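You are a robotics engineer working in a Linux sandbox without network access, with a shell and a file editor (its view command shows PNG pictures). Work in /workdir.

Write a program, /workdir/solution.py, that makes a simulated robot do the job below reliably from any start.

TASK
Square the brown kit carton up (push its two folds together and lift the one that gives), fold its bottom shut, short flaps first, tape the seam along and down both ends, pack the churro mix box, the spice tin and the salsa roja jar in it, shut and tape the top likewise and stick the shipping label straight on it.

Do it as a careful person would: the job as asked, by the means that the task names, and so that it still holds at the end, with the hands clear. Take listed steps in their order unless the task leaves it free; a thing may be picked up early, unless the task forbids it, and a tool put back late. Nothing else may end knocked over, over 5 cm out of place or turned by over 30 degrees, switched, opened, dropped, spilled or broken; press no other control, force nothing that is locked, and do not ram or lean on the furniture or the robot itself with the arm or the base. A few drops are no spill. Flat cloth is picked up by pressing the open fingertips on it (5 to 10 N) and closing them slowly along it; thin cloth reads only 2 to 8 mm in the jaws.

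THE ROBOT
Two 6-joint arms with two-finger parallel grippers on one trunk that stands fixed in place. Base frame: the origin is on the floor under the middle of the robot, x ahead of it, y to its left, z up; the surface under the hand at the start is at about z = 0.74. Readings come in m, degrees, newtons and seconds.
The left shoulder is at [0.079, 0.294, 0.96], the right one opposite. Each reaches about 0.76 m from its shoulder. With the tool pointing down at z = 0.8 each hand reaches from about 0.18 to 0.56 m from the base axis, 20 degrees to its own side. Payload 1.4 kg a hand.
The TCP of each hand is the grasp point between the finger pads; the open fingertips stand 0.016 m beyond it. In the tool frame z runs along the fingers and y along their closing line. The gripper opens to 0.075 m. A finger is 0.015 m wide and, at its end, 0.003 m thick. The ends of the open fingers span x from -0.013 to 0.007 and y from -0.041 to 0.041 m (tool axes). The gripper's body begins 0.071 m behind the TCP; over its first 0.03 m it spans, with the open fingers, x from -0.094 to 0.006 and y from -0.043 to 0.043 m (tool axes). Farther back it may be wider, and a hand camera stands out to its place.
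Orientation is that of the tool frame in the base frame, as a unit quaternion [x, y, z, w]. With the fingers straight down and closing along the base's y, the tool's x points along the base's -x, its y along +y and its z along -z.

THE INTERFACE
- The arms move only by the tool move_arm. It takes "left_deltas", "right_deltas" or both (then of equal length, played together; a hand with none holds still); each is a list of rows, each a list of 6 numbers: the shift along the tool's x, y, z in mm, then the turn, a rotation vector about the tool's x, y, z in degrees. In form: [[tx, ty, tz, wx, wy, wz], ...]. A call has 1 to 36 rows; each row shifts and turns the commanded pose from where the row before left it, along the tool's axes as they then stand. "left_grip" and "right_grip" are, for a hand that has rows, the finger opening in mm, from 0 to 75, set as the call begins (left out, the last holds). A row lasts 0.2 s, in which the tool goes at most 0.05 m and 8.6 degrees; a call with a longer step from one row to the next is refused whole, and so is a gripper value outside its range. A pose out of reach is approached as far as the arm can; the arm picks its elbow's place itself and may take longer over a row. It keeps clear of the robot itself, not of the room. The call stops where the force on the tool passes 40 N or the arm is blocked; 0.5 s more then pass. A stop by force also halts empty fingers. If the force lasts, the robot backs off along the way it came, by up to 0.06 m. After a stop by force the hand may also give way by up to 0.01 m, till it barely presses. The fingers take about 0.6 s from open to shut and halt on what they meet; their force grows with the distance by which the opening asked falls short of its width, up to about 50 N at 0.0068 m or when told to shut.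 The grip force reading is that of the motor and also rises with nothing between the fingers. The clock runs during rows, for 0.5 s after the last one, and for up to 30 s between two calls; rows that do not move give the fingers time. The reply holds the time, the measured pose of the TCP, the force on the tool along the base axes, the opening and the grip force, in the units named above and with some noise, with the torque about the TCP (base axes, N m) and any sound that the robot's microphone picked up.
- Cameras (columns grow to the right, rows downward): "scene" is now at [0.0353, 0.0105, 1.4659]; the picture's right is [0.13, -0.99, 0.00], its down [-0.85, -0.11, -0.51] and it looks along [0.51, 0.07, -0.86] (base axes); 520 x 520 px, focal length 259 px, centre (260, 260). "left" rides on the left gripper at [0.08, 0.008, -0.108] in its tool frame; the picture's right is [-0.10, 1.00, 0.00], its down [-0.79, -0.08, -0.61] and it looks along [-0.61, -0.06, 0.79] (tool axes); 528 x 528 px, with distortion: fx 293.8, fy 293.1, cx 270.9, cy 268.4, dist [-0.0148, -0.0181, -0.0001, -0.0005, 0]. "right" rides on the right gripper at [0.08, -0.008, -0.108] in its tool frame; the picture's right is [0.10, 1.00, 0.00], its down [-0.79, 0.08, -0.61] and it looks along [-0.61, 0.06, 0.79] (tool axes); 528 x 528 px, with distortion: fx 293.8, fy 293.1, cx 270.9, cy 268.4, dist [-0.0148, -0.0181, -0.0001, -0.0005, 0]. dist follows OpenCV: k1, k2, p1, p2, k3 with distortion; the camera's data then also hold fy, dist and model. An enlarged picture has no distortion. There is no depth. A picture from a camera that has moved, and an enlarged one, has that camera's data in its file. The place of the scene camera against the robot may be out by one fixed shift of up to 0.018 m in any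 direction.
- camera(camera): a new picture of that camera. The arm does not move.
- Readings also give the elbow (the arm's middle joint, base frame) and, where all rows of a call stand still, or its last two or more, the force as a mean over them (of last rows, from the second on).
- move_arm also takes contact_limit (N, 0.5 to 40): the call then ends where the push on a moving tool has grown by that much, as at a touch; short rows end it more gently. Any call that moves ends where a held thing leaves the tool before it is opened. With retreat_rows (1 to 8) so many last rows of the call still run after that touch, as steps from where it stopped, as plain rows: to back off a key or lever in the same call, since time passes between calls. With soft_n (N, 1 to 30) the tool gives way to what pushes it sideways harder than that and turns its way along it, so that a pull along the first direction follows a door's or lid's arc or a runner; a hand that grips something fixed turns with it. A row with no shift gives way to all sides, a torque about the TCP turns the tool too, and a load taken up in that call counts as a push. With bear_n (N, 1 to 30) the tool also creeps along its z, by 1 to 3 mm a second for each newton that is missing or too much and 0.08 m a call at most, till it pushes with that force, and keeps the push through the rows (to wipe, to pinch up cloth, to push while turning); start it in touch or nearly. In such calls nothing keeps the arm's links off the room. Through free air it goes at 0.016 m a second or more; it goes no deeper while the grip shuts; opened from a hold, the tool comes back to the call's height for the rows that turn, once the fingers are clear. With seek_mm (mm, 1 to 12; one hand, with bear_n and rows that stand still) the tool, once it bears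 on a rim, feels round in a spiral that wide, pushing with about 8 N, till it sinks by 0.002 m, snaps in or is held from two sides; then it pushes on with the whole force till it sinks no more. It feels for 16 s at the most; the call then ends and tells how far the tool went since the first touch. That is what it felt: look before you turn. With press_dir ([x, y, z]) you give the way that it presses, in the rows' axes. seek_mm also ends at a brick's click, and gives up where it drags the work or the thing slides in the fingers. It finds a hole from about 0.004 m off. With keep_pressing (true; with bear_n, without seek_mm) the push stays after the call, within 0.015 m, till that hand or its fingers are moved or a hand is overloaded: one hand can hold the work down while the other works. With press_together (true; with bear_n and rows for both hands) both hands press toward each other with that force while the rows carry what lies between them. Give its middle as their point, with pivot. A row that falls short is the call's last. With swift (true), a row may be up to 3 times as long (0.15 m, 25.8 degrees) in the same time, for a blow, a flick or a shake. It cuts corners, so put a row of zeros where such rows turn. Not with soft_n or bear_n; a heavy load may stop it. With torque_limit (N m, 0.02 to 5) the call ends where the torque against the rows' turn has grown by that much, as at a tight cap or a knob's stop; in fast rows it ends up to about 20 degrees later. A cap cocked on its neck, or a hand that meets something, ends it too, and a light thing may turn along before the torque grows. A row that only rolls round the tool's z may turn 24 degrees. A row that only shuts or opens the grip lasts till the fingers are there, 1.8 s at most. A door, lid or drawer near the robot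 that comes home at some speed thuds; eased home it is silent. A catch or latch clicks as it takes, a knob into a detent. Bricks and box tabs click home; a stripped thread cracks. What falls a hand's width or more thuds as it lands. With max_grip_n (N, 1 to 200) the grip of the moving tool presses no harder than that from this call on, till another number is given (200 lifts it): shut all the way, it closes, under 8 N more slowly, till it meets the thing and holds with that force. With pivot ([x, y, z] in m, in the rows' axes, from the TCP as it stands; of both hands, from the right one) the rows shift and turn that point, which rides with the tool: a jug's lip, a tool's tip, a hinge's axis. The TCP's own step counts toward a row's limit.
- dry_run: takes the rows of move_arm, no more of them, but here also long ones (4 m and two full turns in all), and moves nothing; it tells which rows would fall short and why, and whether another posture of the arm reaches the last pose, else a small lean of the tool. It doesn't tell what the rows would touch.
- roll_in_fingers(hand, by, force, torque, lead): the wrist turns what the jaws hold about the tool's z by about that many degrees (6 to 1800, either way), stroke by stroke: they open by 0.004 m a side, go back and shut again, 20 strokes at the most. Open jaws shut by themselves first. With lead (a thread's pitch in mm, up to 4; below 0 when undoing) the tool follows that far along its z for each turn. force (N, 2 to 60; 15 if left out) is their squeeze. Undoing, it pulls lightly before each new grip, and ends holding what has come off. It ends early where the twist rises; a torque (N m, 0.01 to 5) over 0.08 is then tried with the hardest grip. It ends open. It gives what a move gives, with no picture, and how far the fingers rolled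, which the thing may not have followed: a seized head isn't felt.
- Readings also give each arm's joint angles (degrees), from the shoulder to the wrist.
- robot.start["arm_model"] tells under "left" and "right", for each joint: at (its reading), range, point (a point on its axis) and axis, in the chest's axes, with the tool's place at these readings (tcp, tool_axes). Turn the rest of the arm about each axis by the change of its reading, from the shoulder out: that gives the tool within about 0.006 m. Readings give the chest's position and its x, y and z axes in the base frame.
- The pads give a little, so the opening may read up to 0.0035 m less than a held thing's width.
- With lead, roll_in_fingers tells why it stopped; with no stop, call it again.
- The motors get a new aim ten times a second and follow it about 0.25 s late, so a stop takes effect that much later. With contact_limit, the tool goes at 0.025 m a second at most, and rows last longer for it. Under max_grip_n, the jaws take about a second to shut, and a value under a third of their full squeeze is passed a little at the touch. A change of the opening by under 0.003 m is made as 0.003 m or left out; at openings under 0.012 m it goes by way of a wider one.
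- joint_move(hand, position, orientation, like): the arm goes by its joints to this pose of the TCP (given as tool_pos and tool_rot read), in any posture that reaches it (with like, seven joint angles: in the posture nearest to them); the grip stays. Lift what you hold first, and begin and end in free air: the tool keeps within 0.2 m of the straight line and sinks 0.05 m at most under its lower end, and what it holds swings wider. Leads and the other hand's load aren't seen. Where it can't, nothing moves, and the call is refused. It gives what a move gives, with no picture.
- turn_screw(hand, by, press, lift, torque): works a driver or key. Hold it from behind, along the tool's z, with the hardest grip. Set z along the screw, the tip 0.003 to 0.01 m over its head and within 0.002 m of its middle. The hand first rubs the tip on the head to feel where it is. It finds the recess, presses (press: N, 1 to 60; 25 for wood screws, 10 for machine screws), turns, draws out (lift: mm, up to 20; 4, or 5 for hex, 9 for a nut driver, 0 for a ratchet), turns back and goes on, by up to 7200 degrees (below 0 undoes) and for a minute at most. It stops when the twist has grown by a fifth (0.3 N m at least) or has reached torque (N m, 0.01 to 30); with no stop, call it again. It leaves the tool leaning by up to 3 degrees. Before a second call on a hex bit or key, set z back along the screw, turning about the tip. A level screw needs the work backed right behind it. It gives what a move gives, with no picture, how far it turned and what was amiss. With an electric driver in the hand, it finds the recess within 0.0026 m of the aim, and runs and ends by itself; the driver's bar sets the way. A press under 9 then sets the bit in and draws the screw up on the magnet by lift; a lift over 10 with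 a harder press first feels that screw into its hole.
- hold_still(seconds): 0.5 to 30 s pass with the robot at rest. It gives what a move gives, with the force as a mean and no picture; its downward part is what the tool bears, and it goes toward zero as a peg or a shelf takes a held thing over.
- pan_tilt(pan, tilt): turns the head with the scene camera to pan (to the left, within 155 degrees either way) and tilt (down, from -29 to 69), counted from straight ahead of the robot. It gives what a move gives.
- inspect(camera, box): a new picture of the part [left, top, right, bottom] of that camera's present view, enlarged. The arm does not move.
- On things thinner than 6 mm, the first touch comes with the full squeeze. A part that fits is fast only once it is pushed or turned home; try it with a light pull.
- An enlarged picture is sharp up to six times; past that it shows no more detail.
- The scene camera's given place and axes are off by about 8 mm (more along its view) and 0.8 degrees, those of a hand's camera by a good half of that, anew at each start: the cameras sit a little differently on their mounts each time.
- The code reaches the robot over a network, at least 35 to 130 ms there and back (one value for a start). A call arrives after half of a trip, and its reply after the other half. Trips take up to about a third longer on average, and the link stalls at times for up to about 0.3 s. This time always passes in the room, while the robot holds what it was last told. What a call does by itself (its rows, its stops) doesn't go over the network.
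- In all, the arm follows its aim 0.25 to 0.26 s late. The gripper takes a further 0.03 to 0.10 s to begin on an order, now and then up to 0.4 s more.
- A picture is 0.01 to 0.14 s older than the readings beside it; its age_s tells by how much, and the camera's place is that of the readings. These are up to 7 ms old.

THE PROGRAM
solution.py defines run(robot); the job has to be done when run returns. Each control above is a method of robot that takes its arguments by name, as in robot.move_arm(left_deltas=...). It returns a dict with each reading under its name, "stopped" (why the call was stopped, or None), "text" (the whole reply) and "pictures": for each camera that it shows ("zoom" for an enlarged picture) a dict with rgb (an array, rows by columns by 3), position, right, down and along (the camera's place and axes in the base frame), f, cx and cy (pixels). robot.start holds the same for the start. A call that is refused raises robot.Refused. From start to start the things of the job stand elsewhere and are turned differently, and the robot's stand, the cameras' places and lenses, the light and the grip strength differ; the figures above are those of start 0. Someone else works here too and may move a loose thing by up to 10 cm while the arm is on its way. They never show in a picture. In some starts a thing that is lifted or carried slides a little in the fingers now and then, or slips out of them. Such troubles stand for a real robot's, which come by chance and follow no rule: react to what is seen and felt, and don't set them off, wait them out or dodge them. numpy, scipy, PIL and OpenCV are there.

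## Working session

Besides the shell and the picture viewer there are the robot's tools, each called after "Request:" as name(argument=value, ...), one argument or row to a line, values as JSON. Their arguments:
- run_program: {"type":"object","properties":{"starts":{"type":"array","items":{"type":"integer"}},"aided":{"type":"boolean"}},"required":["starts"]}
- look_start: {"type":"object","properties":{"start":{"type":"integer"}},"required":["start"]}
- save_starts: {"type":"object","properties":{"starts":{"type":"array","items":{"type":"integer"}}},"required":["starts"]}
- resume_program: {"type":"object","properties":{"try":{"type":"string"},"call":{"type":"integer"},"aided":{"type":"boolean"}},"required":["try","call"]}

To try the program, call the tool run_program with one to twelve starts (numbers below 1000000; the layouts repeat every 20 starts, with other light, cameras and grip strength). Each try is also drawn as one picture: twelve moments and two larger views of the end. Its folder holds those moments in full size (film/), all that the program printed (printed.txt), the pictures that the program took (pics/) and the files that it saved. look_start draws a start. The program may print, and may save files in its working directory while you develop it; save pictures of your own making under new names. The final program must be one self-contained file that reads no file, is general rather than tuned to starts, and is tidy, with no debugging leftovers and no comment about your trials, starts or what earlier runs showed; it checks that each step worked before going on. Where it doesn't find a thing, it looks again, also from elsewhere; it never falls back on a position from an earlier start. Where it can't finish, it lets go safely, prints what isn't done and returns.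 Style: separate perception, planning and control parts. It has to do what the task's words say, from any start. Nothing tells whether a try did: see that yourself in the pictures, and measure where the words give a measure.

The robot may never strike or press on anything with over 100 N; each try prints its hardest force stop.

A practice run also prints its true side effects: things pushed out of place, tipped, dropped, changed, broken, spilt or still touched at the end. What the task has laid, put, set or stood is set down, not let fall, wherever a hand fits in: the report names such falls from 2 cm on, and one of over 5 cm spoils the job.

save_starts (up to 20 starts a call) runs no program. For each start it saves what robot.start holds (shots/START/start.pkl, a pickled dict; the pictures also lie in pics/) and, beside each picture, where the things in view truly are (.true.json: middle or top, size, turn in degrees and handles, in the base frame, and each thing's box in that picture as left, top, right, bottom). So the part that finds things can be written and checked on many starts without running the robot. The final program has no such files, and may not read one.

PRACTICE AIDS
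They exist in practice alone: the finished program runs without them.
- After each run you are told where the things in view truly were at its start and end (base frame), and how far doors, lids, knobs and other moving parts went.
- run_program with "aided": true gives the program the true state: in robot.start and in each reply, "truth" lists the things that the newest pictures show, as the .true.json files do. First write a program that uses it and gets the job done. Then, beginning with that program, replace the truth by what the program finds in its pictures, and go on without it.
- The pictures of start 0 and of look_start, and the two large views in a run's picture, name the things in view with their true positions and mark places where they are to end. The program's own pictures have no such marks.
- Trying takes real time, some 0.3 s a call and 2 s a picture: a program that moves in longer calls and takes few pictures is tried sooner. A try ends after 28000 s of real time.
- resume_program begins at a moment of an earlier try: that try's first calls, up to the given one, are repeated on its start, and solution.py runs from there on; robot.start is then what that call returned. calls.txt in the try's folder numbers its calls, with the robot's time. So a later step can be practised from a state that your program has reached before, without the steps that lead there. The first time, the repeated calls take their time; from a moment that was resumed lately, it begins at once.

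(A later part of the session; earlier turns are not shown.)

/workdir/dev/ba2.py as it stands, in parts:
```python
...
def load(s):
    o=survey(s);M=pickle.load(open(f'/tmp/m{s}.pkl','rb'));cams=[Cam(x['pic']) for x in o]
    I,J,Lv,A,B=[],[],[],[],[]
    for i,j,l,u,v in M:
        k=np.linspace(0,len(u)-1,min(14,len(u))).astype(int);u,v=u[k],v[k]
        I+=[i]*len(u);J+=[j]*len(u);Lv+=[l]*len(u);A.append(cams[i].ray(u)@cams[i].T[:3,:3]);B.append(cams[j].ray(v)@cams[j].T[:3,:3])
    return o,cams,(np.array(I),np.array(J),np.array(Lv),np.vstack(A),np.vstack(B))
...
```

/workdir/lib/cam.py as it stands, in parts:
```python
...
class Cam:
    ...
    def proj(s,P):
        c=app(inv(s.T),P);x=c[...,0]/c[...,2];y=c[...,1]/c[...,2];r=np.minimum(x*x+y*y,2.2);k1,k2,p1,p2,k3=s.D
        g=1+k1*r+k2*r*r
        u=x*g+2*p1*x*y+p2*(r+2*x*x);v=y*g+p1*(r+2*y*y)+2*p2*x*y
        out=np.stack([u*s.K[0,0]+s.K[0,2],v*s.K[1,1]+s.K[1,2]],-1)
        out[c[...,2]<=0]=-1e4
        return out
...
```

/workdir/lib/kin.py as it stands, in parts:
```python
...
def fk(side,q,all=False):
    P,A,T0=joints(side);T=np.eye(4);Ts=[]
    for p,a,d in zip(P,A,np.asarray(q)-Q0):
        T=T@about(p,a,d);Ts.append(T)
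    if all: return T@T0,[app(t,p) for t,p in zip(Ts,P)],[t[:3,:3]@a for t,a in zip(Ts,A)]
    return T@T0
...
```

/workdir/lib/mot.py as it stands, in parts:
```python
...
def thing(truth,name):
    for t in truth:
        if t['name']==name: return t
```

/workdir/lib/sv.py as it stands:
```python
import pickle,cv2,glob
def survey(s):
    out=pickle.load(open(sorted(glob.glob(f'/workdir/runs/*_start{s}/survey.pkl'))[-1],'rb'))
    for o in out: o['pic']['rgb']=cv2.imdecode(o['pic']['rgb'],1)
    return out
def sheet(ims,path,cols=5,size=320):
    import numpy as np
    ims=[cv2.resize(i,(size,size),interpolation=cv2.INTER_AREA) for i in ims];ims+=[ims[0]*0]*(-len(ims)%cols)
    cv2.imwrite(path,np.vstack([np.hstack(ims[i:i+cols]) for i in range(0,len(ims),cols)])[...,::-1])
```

View /workdir/m.png

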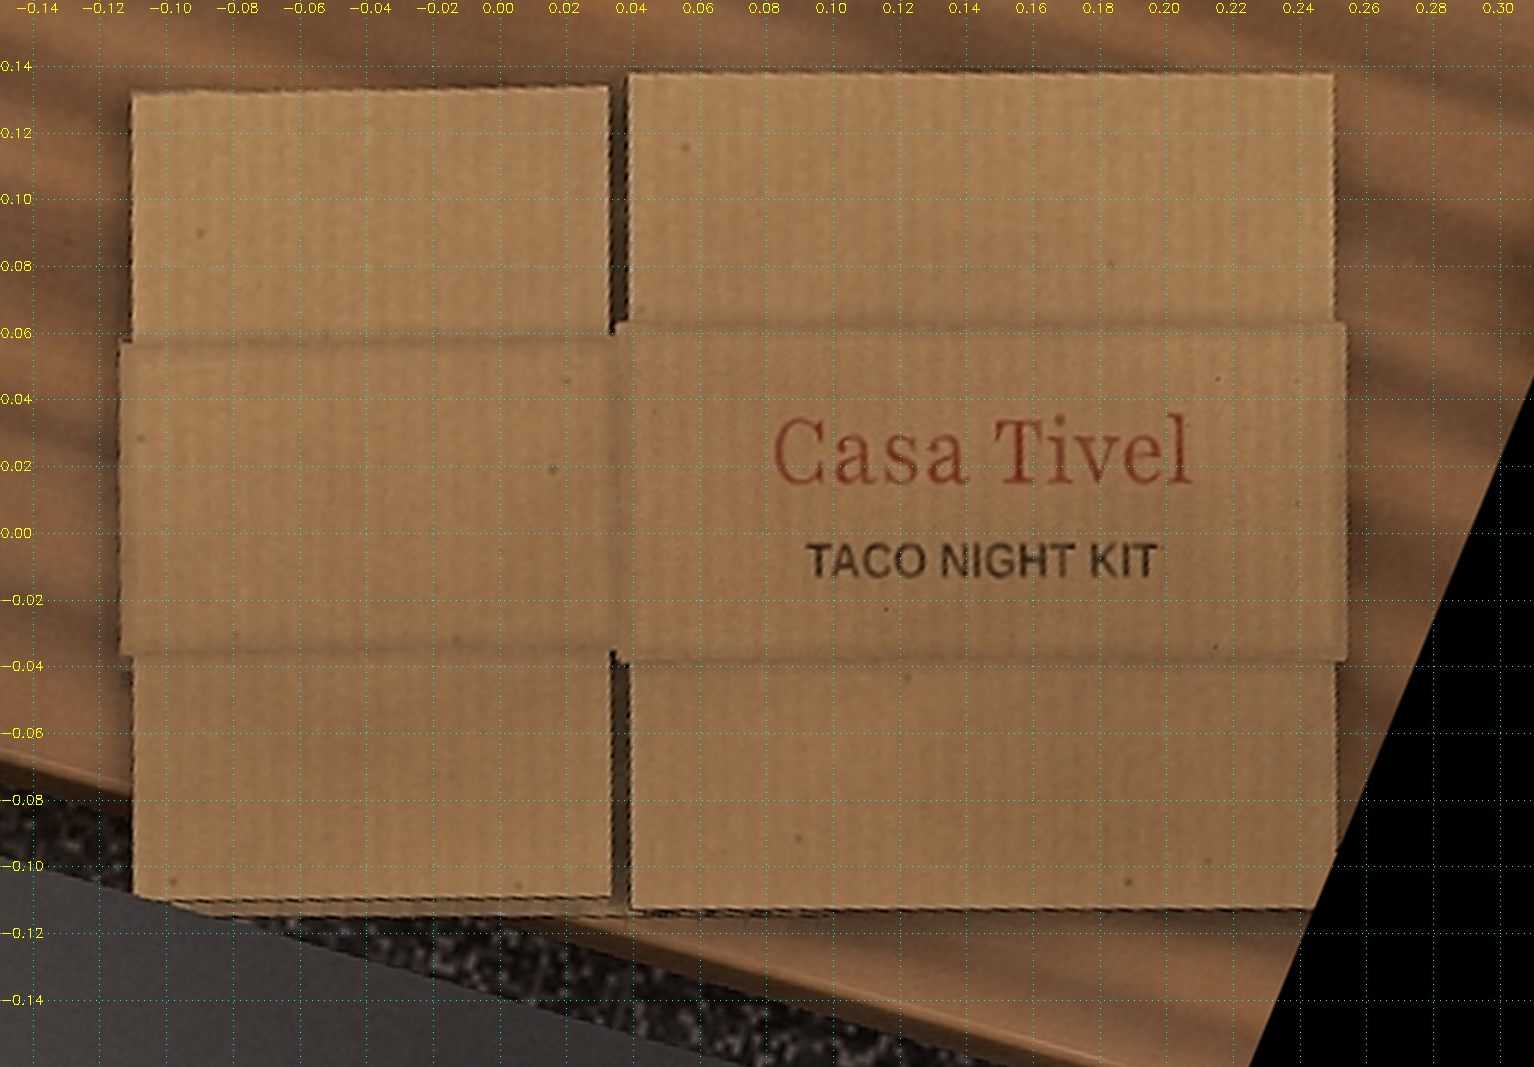

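```bash
mkdir -p /workdir/src; cd /workdir/src; cat > 00_geometry.py <<'E'
"""Sets up, packs, tapes and labels the kit carton with two arms.

Lengths are in metres, angles in degrees, poses are 4 x 4 matrices in the base frame.
"""
import heapq
import itertools

import cv2
import numpy as np
from scipy.optimize import least_squares
from scipy.spatial.transform import Rotation

# ======================================================================================
# Geometry
# ======================================================================================

X, Y, Z = np.eye(3)
CORNERS = np.array(list(itertools.product((-1., 1.), repeat=3)))


class Failure(Exception):
    """A step could not be planned or did not work."""


def unit(v):
    v = np.asarray(v, float)
    return v / np.linalg.norm(v, axis=-1, keepdims=True)


def cos(angle):
    return np.cos(np.radians(angle))


def sin(angle):
    return np.sin(np.radians(angle))


def wrap(angle, period=360):
    return (angle + period / 2) % period - period / 2


def heading(angle):
    return np.array([cos(angle), sin(angle), 0.])


def azimuth(v):
    return np.degrees(np.arctan2(v[1], v[0]))


def turn(vector):
    """Rotation matrix of a rotation vector."""
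    return cv2.Rodrigues(np.radians(np.asarray(vector, float)))[0]


def rot(axis, angle):
    return turn(unit(axis) * angle)


def rotation_vector(R):
    return np.degrees(Rotation.from_matrix(R).as_rotvec())


def frame(z, x):
    """Axes with the given z, and x as near to the given one as can be."""
    z = unit(z)
    x = unit(x - z * (x @ z))
    return np.c_[x, np.cross(z, x), z]


def pose(p, R=np.eye(3)):
    T = np.eye(4)
    T[:3, :3], T[:3, 3] = R, p
    return T


def planar(x, y, yaw, z):
    return pose([x, y, z], rot(Z, yaw))


def inv(T):
    return pose(-T[:3, :3].T @ T[:3, 3], T[:3, :3].T)


def apply(T, points):
    return np.asarray(points, float) @ T[:3, :3].T + T[:3, 3]


def shifted(T, d):
    return pose(T[:3, 3] + d, T[:3, :3])


def backed(T, distance):
    """A tool pose drawn back along its fingers."""
    return shifted(T, -distance * T[:3, 2])


def about(point, axis, angle):
    R = rot(axis, angle)
    return pose(point - R @ point, R)


def placed(R, local, point):
    """The pose with axes R that has its own point `local` at `point`."""
    return pose(point - R @ local, R)


def between(A, B, t):
    R = A[:3, :3] @ turn(t * rotation_vector(A[:3, :3].T @ B[:3, :3]))
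    return pose(A[:3, 3] * (1 - t) + B[:3, 3] * t, R)


def gap(A, B):
    """Distance and angle between two poses."""
    return np.linalg.norm(A[:3, 3] - B[:3, 3]), np.linalg.norm(rotation_vector(A[:3, :3].T @ B[:3, :3]))
E
cat > 10_arm.py <<'E'


# ======================================================================================
# The arms: kinematics and shape
# ======================================================================================

HANDS = LEFT, RIGHT = "left", "right"
SIDE = {LEFT: 1, RIGHT: -1}
OTHER = {LEFT: RIGHT, RIGHT: LEFT}
LIMITS = np.array([[-148, 173], [-88, 118], [2, 175], [-88, 88], [2, 178], [-118, 118.]])
STIFFNESS = np.array([80, 80, 80, 10, 10, 10.])  # of the joints, N m / rad
UPPER_ARM, FOREARM, FOREARM_RISE, WRIST, HAND, HAND_OFFSET = .264, .245, .06, .074, .1663, .044
OPEN = .075


def chain(hand, q):
    """Tool pose, joint places and joint axes for joint angles of shape (..., 6)."""
    s = SIDE[hand]
    q1, q2, q3, q4, q5, q6 = np.moveaxis(np.radians(q), -1, 0)[..., None]
    out = np.cos(q1) * X - s * np.sin(q1) * Y
    across = np.cos(q1) * Y + s * np.sin(q1) * X
    base = np.array([.06, .3 * s, .96]) + 0 * out
    shoulder = base + .02 * out
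    elbow = shoulder + UPPER_ARM * (np.sin(q2) * out + np.cos(q2) * Z)
    c, d = np.sin(q2 + q3), -np.cos(q2 + q3)
    cuff = elbow + FOREARM * (c * out - d * Z) + FOREARM_RISE * (d * out + c * Z)
    c, d = np.sin(q2 + q3 + q4), -np.cos(q2 + q3 + q4)
    ahead, under = c * out - d * Z, -d * out - c * Z
    wrist = cuff + WRIST * ahead
    z = ahead * np.sin(q5) - s * across * np.cos(q5)
    x = under * np.cos(q6) - s * np.cross(z, under) * np.sin(q6)
    T = np.zeros(out.shape[:-1] + (4, 4))
    T[..., :3, :] = np.stack([x, np.cross(z, x), z, wrist + HAND * z + HAND_OFFSET * x], -1)
    T[..., 3, 3] = 1
    places = np.stack([base, shoulder, elbow, cuff, wrist, wrist], -2)
    axes = np.stack([-s * Z + 0 * out, across, across, across, -s * under, -s * z], -2)
    return T, places, axes


def forward(hand, q):
    return chain(hand, q)[0]


def inverse(hand, T):
    """Joint angles for tool poses (..., 4, 4) and their margin to the limits (negative: out of reach)."""
    s = SIDE[hand]
    T = np.asarray(T)
    x, z = T[..., :3, 0], T[..., :3, 2]
    w = T[..., :3, 3] - HAND * z - HAND_OFFSET * x - [.06, .3 * s, .96]
    out = unit(w * [1, 1, 0])
    across = np.cross(Z, out)
    pitch = np.arctan2(-z[..., 2], (z * out).sum(-1))
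    pitch = np.where(pitch < -1.75, pitch + 2 * np.pi, pitch)
    r = (w * out).sum(-1) - .02 - WRIST * np.cos(pitch)
    h = w[..., 2] + WRIST * np.sin(pitch)
    a, b, d = UPPER_ARM, np.hypot(FOREARM, FOREARM_RISE), np.hypot(r, h)
    bend = np.arccos(np.clip((d * d - a * a - b * b) / (2 * a * b), -1, 1))
    q2 = np.arctan2(r, h) - np.arctan2(b * np.sin(bend), a + b * np.cos(bend))
    q3 = bend + np.arctan2(FOREARM_RISE, FOREARM)
    under = -np.sin(pitch)[..., None] * out - np.cos(pitch)[..., None] * Z
    q = np.degrees(np.stack([
        -s * np.arctan2(out[..., 1], out[..., 0]), q2, q3, pitch - q2 - q3 + np.pi / 2,
        np.pi / 2 + s * np.arcsin(np.clip((z * across).sum(-1), -1, 1)),
        -s * np.arctan2((x * np.cross(z, under)).sum(-1), (x * under).sum(-1))], -1))
    margin = np.minimum(q - LIMITS[:, 0], LIMITS[:, 1] - q).min(-1)
    return q, np.minimum(margin, np.degrees(bend) - 12 - 1000 * np.maximum(d - a - b, 0))


def jacobian(hand, q, local):
    """How a point of the tool moves with the joints (3 x 6, per radian)."""
    T, places, axes = chain(hand, q)
    return np.cross(axes, apply(T, local) - places).T


def give(hand, q, local, force):
    """The angles by which the soft joints yield when a point of the tool exerts a force."""
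    return np.degrees(jacobian(hand, q, local).T @ force / STIFFNESS)


def fingertip(width=0., finger=0):
    """The end of one finger (1 or -1), or the middle between both (0), in the tool frame."""
    return np.array([-.002, finger * (width / 2 + .0015), .016])


def hand_balls(width):
    """The hand as balls (x, y, z, radius) in the tool frame."""
    slices = [(.013, .003, (.002, -.005)), (.002, .005, (0, -.01, -.021)),
              (-.012, .007, (-.002, -.014, -.026, -.037)), (-.028, .0105, (-.005, -.022, -.039, -.055)),
              (-.048, .015, (-.01, -.033, -.056, -.079))]
    balls = [(x, f * (width / 2 + r - .001), z, r) for z, r, xs in slices for x in xs for f in (-1, 1)]
    balls += [(x, y, -.085, .021) for x in (-.075, -.044, -.013) for y in (-.024, .024)]
    balls += [(-.044, 0, z, .035) for z in (-.12, -.145, -.17)]
    return np.array(balls + [(.08, 0, -.115, .022), (.04, 0, -.12, .016)])


def arm_balls(hand, q, tool_balls):
    """Middles (..., n, 3) and radii (n) of the balls of an arm and of what rides on its tool."""
    T, places, _ = chain(hand, q)
    riding = np.einsum("...ij,nj->...ni", T[..., :3, :3], tool_balls[:, :3]) + T[..., None, :3, 3]
    links = [(1, t) for t in (0, .25, .5, .75)] + [(2, t) for t in (0, .2, .4, .6, .8)] + [(3, 0), (3, .5)]
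    fixed = np.stack([places[..., k, :] * (1 - t) + places[..., k + 1, :] * t for k, t in links], -2)
    return np.concatenate([riding, fixed], -2), np.r_[tool_balls[:, 3], [.05] * 9, .042, .04]
E
cat > 20_things.py <<'E'


# ======================================================================================
# The things of the job
# ======================================================================================

TABLE = .74

# Carton frame: origin in the middle, x along the seam, y toward the top flaps, z toward the back wall.
LENGTH, BREADTH, BOARD, FLAP = .22, .15, .0037, .075
LONG_HINGE, SHORT_HINGE = .0507, .047
END = LENGTH / 2 + BOARD
FLANK = BREADTH / 2 + BOARD
LID = LONG_HINGE + BOARD
WALLS = "front", "right", "back", "left"


def carton_panels(corner=90., folds=None):
    """Outer faces (n, 4, 3) of the four walls, then the flaps; folds maps (end, wall) to a flap's angle."""
    slant = BREADTH / 2 * np.array([cos(corner), 0, sin(corner)])
    posts = [-LENGTH / 2 * X - slant, LENGTH / 2 * X - slant, LENGTH / 2 * X + slant, -LENGTH / 2 * X + slant]
    walls, flaps = [], []
    for k, wall in enumerate(WALLS):
        along = unit(posts[(k + 1) % 4] - posts[k])
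        out = np.cross(Y, along)
        a, b = posts[k], posts[(k + 1) % 4]
        hinge = (SHORT_HINGE if k % 2 else LONG_HINGE) * Y
        walls.append(np.array([a - hinge, b - hinge, b + hinge, a + hinge]) + BOARD * out)
        a, b = a + .0035 * along, b - .0035 * along
        for end in (-1, 1):
            angle = (folds or {}).get((end, wall), 0)
            reach = FLAP * (end * Y * cos(angle) - out * sin(angle))
            face = BOARD * (out * cos(angle) + end * Y * sin(angle))
            flaps.append(np.array([a, b, b + reach, a + reach]) + end * hinge + face)
    return np.array(walls + flaps)


def lying(x, y, yaw, corner=90.):
    """Carton pose when it lies on its front wall; x and y give the middle of that wall."""
    return planar(x, y, yaw, TABLE + BOARD) @ pose(BREADTH / 2 * np.array([cos(corner), 0, sin(corner)]))


def standing(x, y, yaw, up):
    """Carton pose when it stands on its shut bottom (up = 1) or on its open top flaps (up = -1)."""
    height = LID if up > 0 else LONG_HINGE + FLAP
    return planar(x, y, yaw, TABLE + height) @ pose([0, 0, 0], rot(X, 90 * up))


FLAT = 2.  # the corner angle of the carton as it is delivered
E
cd ..; cat > mk.sh <<'E'
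#!/bin/sh
cat /workdir/src/[0-9]*.py > /workdir/lib/core.py
E
chmod +x mk.sh; ./mk.sh; python - <<'E'
import sys;sys.path.insert(0,'lib')
import kin,core,numpy as np
rng=np.random.default_rng(0)
for h in core.HANDS:
    q=rng.uniform([-60,-20,40,-60,20,-100],[60,50,140,80,160,100],(200,6));T=core.forward(h,q)
    print(max(np.abs(kin.fk(h,a)-t).max() for a,t in zip(q,T)),np.median(np.abs(core.inverse(h,T)[0]-q).max(1)))
    J=core.jacobian(h,q[0],np.array([.01,.02,.03]));Jn=np.array([(core.apply(core.forward(h,q[0]+1e-4*e),[.01,.02,.03])-core.apply(T[0],[.01,.02,.03]))/np.radians(1e-4) for e in np.eye(6)]).T;print(np.abs(J-Jn).max())
print(core.apply(core.lying(0,0,0,2),core.carton_panels(2))[:4].round(4).tolist())
E
```

```text
6.661338147750939e-16 3.552713678800501e-14
6.402566643387564e-07
8.881784197001252e-16 4.263256414560601e-14
4.5809021673171024e-07
[[[-0.11, -0.0507, 0.74], [0.11, -0.0507, 0.74], [0.11, 0.0507, 0.74], [-0.11, 0.0507, 0.74]], [[0.1101, -0.047, 0.74], [0.26, -0.047, 0.7452], [0.26, 0.047, 0.7452], [0.1101, 0.047, 0.74]], [[0.2599, -0.0507, 0.7526], [0.0399, -0.0507, 0.7526], [0.0399, 0.0507, 0.7526], [0.2599, 0.0507, 0.7526]], [[0.0398, -0.047, 0.7526], [-0.1101, -0.047, 0.7474], [-0.1101, 0.047, 0.7474], [0.0398, 0.047, 0.7526]]]
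```

```bash
cd /workdir; cat > /tmp/a.py <<'E'
import sys;sys.path.insert(0,'lib')
from sv import *;from cam import *;from mot import thing
np.set_printoptions(precision=2,suppress=True,linewidth=220)
def ch(rgb):
    f=np.log(cv2.GaussianBlur(rgb.astype(np.float32),(0,0),1.)+4);return np.dstack([f[...,1],f[...,1]-f[...,0],f[...,2]-f[...,1]])
ims=[]
for s in range(12):
    o=survey(s);t=thing(o[0]['truth'],'brown kit carton');T=pose(t['centre'],rot(Z,t['yaw']));line=f'{s:2d}'
    for k in (2,5,13):
        c=Cam(o[k]['pic']);C=ch(c.rgb)
        def at(P):
            uv=c.proj(P).astype(int);uv=uv[((uv>=0)&(uv<520)).all(1)];v=C[uv[:,1],uv[:,0]];return v[(v[:,2]<-.15)&(v[:,1]>-.6)]
        g=np.array([[x,y,0] for x in np.arange(-.07,.22,.005) for y in np.arange(-.08,.09,.005)]);v=at(app(T,g))
        g=np.array([[x,y,0] for x in np.arange(-.4,.5,.005) for y in np.arange(-.3,.3,.005) if not(-.15<x<.3 and abs(y)<.17)]);w=at(app(T,g))
        if len(v)<20: continue
        m=np.median(w,0);h=lambda v:(v[:,1]-m[1])-.7*(v[:,2]-m[2])
        line+=f' | {m} {np.median(v,0)-m} h {np.percentile(h(w),90):.2f} {np.percentile(h(v),10):.2f}'
    print(line)
    for n,sz in(('red tape gun',.2),('salsa roja jar',.05),('spice tin',.065),('label feeder',.1)):
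        t=thing(o[0]['truth'],n)
        if t and s in(0,1,3):
            c=Cam(o[3 if 'gun' in n else 1]['pic']);x,y,z=t['centre'];ims.append(c.top(z+.015,x-sz,x+sz,y-sz,y+sz,sz/160)[:320,:320])
            if s==0: print(t)
sheet(ims,'m.png',4,330)
E
python /tmp/a.py
```

```text
 0 | [ 4.47 -0.34 -0.42] [0.3  0.07 0.01] h 0.02 0.05 | [ 4.43 -0.33 -0.42] [ 0.25  0.05 -0.01] h 0.04 0.05 | [ 4.48 -0.35 -0.41] [ 0.34  0.06 -0.02] h 0.09 0.04
{'name': 'red tape gun', 'centre': [0.436, -0.404, 0.769], 'size': [0.307, 0.125, 0.058], 'yaw': 0.0, 'tilt': 0, 'foot_top_z': [0.74, 0.798], 'handles': [[0.342, -0.42, 0.769]]}
{'name': 'salsa roja jar', 'centre': [0.494, 0.386, 0.76], 'size': [0.054, 0.054, 0.041], 'yaw': -111.0, 'tilt': 0, 'foot_top_z': [0.74, 0.781]}
{'name': 'spice tin', 'centre': [0.299, 0.126, 0.756], 'size': [0.08, 0.05, 0.032], 'yaw': 25.0, 'tilt': 0, 'foot_top_z': [0.74, 0.772]}
 1 | [ 4.31 -0.33 -0.38] [ 0.51  0.   -0.08] h 0.05 0.05 | [ 4.29 -0.34 -0.41] [ 0.41  0.05 -0.01] h 0.06 0.04 | [ 4.14 -0.26 -0.29] [ 0.6  -0.08 -0.18] h 0.04 0.01
 2 | [ 4.39 -0.31 -0.41] [ 0.44  0.06 -0.01] h 0.05 0.05 | [ 4.35 -0.26 -0.38] [0.34 0.06 0.  ] h 0.07 0.04 | [ 4.3  -0.36 -0.41] [ 0.48  0.06 -0.03] h 0.05 0.05
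 3 | [ 4.43 -0.31 -0.4 ] [ 0.33  0.05 -0.  ] h 0.03 0.04 | [ 4.25 -0.31 -0.37] [ 0.27  0.04 -0.02] h 0.06 0.05 | [ 4.34 -0.3  -0.37] [ 0.39  0.06 -0.01] h 0.04 0.04
 4 | [ 4.45 -0.36 -0.4 ] [0.28 0.07 0.01] h 0.02 0.05 | [ 4.61 -0.31 -0.38] [ 0.23  0.05 -0.  ] h 0.03 0.05 | [ 4.73 -0.33 -0.38] [ 0.34  0.07 -0.  ] h 0.07 0.06
 5 | [ 4.49 -0.28 -0.35] [ 0.3   0.05 -0.02] h 0.02 0.06 | [ 4.3  -0.32 -0.39] [ 0.45  0.06 -0.  ] h 0.06 0.04 | [ 4.3  -0.31 -0.39] [ 0.45  0.07 -0.  ] h 0.04 0.04
 6 | [ 4.58 -0.36 -0.4 ] [ 0.35  0.06 -0.01] h 0.02 0.06 | [ 4.46 -0.33 -0.39] [ 0.46  0.07 -0.  ] h 0.06 0.04 | [ 4.51 -0.32 -0.38] [ 0.45  0.07 -0.01] h 0.03 0.06
 7 | [ 4.38 -0.33 -0.42] [ 0.4   0.07 -0.  ] h 0.05 0.06 | [ 4.42 -0.35 -0.42] [ 0.3   0.05 -0.01] h 0.10 0.03 | [ 4.55 -0.35 -0.39] [ 0.35  0.06 -0.02] h 0.08 0.04Traceback (most recent call last):
  File "/tmp/a.py", line 8, in <module>
    o=survey(s);t=thing(o[0]['truth'],'brown kit carton');T=pose(t['centre'],rot(Z,t['yaw']));line=f'{s:2d}'
                                                                 ~^^^^^^^^^^
TypeError: 'NoneType' object is not subscriptable
```

View /workdir/m.png

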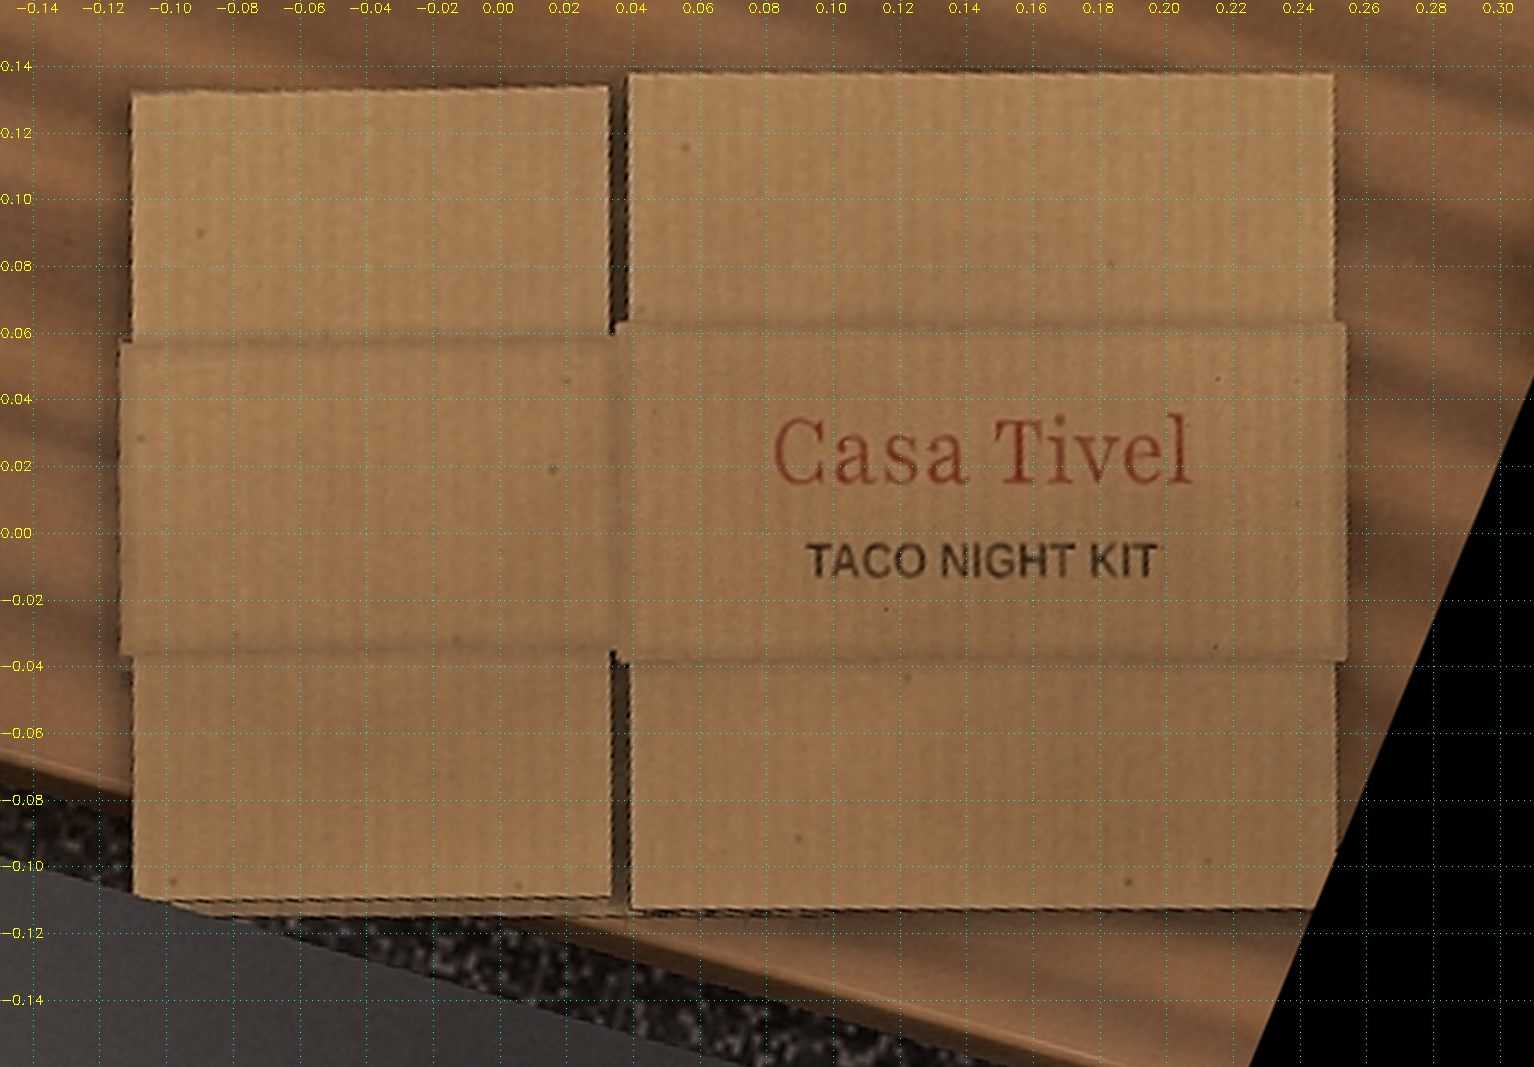

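```bash
cd /workdir; cat >> lib/sv.py <<'E'
def truths(s):
    import json
    out={}
    for f in glob.glob(f'/workdir/shots/{s%20}/pics/*.true.json'):
        for t in json.load(open(f))['things']: out.setdefault(t['name'],t)
    if s<12:
        for o in survey(s):
            for t in o['truth'] or []: out.setdefault(t['name'],t)
    return out
E
cat > /tmp/a.py <<'E'
import sys;sys.path.insert(0,'lib')
from sv import *;from cam import *
ims=[]
for s in (0,1,6):
    o=survey(s);tr=truths(s)
    for n,sz in(('red tape gun',.17),('salsa roja jar',.05),('spice tin',.065),('shipping label',.11)):
        t=tr.get(n);c=Cam(o[3 if 'gun' in n else 1]['pic']);x,y,z=t['centre'];ims.append(c.top(z+.015,x-sz,x+sz,y-sz,y+sz,sz/160)[:320,:320])
for s in range(20):
    tr=truths(s);l=tr.get('shipping label');f=tr.get('label feeder');c=tr.get('brown kit carton')
    print(s,[k[:6] for k in('brown kit carton','red tape gun','salsa roja jar','spice tin','churro mix box','shipping label','label feeder') if k not in tr],c and (c['centre'][:2],c['yaw']),l and (l['centre'],l['yaw']),f and ((rot(Z,l['yaw']).T@(np.array(f['centre'])-l['centre'])).round(3),f['size'],f['yaw']))
sheet(ims,'m.png',4,300)
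E
python /tmp/a.py
```

```text
0 [] ([0.371, -0.08], -73.0) ([0.582, 0.175, 0.815], -97.0) (array([ 0.001,  0.026, -0.038]), [0.12, 0.118, 0.075], -97.0)
1 [] ([0.501, -0.141], -88.0) ([0.615, 0.09, 0.815], -77.0) (array([ 0.   ,  0.027, -0.038]), [0.12, 0.118, 0.075], -77.0)
2 [] ([0.5, -0.18], -90.0) ([0.615, 0.075, 0.815], -90.0) (array([ 0.   ,  0.026, -0.038]), [0.12, 0.118, 0.075], -90.0)
3 [] ([0.384, -0.143], -61.0) ([0.536, 0.081, 0.815], -70.0) (array([-0.   ,  0.026, -0.038]), [0.12, 0.118, 0.075], -70.0)
4 [] ([0.335, -0.075], -74.0) ([0.581, 0.188, 0.815], -97.0) (array([-0.   ,  0.026, -0.038]), [0.12, 0.118, 0.075], -97.0)
5 ['red ta'] ([0.519, -0.215], -65.0) ([0.707, 0.005, 0.815], -63.0) (array([-0.   ,  0.026, -0.038]), [0.12, 0.118, 0.075], -63.0)
6 [] ([0.505, -0.167], -98.0) ([0.682, 0.081, 0.815], -95.0) (array([-0.   ,  0.026, -0.038]), [0.12, 0.118, 0.075], -95.0)
7 [] ([0.433, -0.083], -72.0) ([0.626, 0.145, 0.815], -116.0) (array([-0.   ,  0.025, -0.038]), [0.12, 0.118, 0.075], -116.0)
8 [] ([0.514, -0.251], -91.0) ([0.595, -0.052, 0.815], -89.0) (array([ 0.   ,  0.026, -0.038]), [0.12, 0.118, 0.075], -89.0)
9 [] ([0.499, -0.206], -73.0) ([0.627, 0.05, 0.815], -93.0) (array([-0.   ,  0.026, -0.038]), [0.12, 0.118, 0.075], -93.0)
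10 [] ([0.32, -0.099], -77.0) ([0.503, 0.183, 0.815], -124.0) (array([-0.   ,  0.025, -0.038]), [0.12, 0.118, 0.075], -124.0)
11 [] ([0.517, -0.198], -106.0) ([0.648, 0.03, 0.815], -74.0) (array([-0.001,  0.026, -0.038]), [0.12, 0.118, 0.075], -74.0)
12 ['red ta'] ([0.539, -0.244], -101.0) ([0.557, 0.145, 0.815], -63.0) (array([-0.   ,  0.026, -0.038]), [0.12, 0.118, 0.075], -63.0)
13 ['red ta'] ([0.428, -0.062], -79.0) ([0.623, 0.169, 0.815], -91.0) (array([ 0.001,  0.026, -0.038]), [0.12, 0.118, 0.075], -91.0)
14 ['red ta', 'label '] ([0.493, -0.214], -102.0) ([0.645, 0.026, 0.815], -86.0) None
15 ['red ta'] ([0.521, -0.097], -78.0) ([0.504, 0.276, 0.815], -87.0) (array([ 0.   ,  0.026, -0.038]), [0.12, 0.118, 0.075], -87.0)
16 ['red ta', 'label '] ([0.528, -0.083], -94.0) ([0.665, 0.175, 0.815], -90.0) None
17 ['red ta'] ([0.5, -0.03], -90.0) ([0.615, 0.225, 0.815], -90.0) (array([ 0.   ,  0.026, -0.038]), [0.12, 0.118, 0.075], -90.0)
18 ['brown ', 'red ta', 'label '] None ([0.619, 0.025, 0.815], -70.0) None
19 ['red ta'] ([0.433, -0.093], -79.0) ([0.558, 0.185, 0.815], -77.0) (array([ 0.   ,  0.027, -0.038]), [0.12, 0.118, 0.075], -77.0)
```

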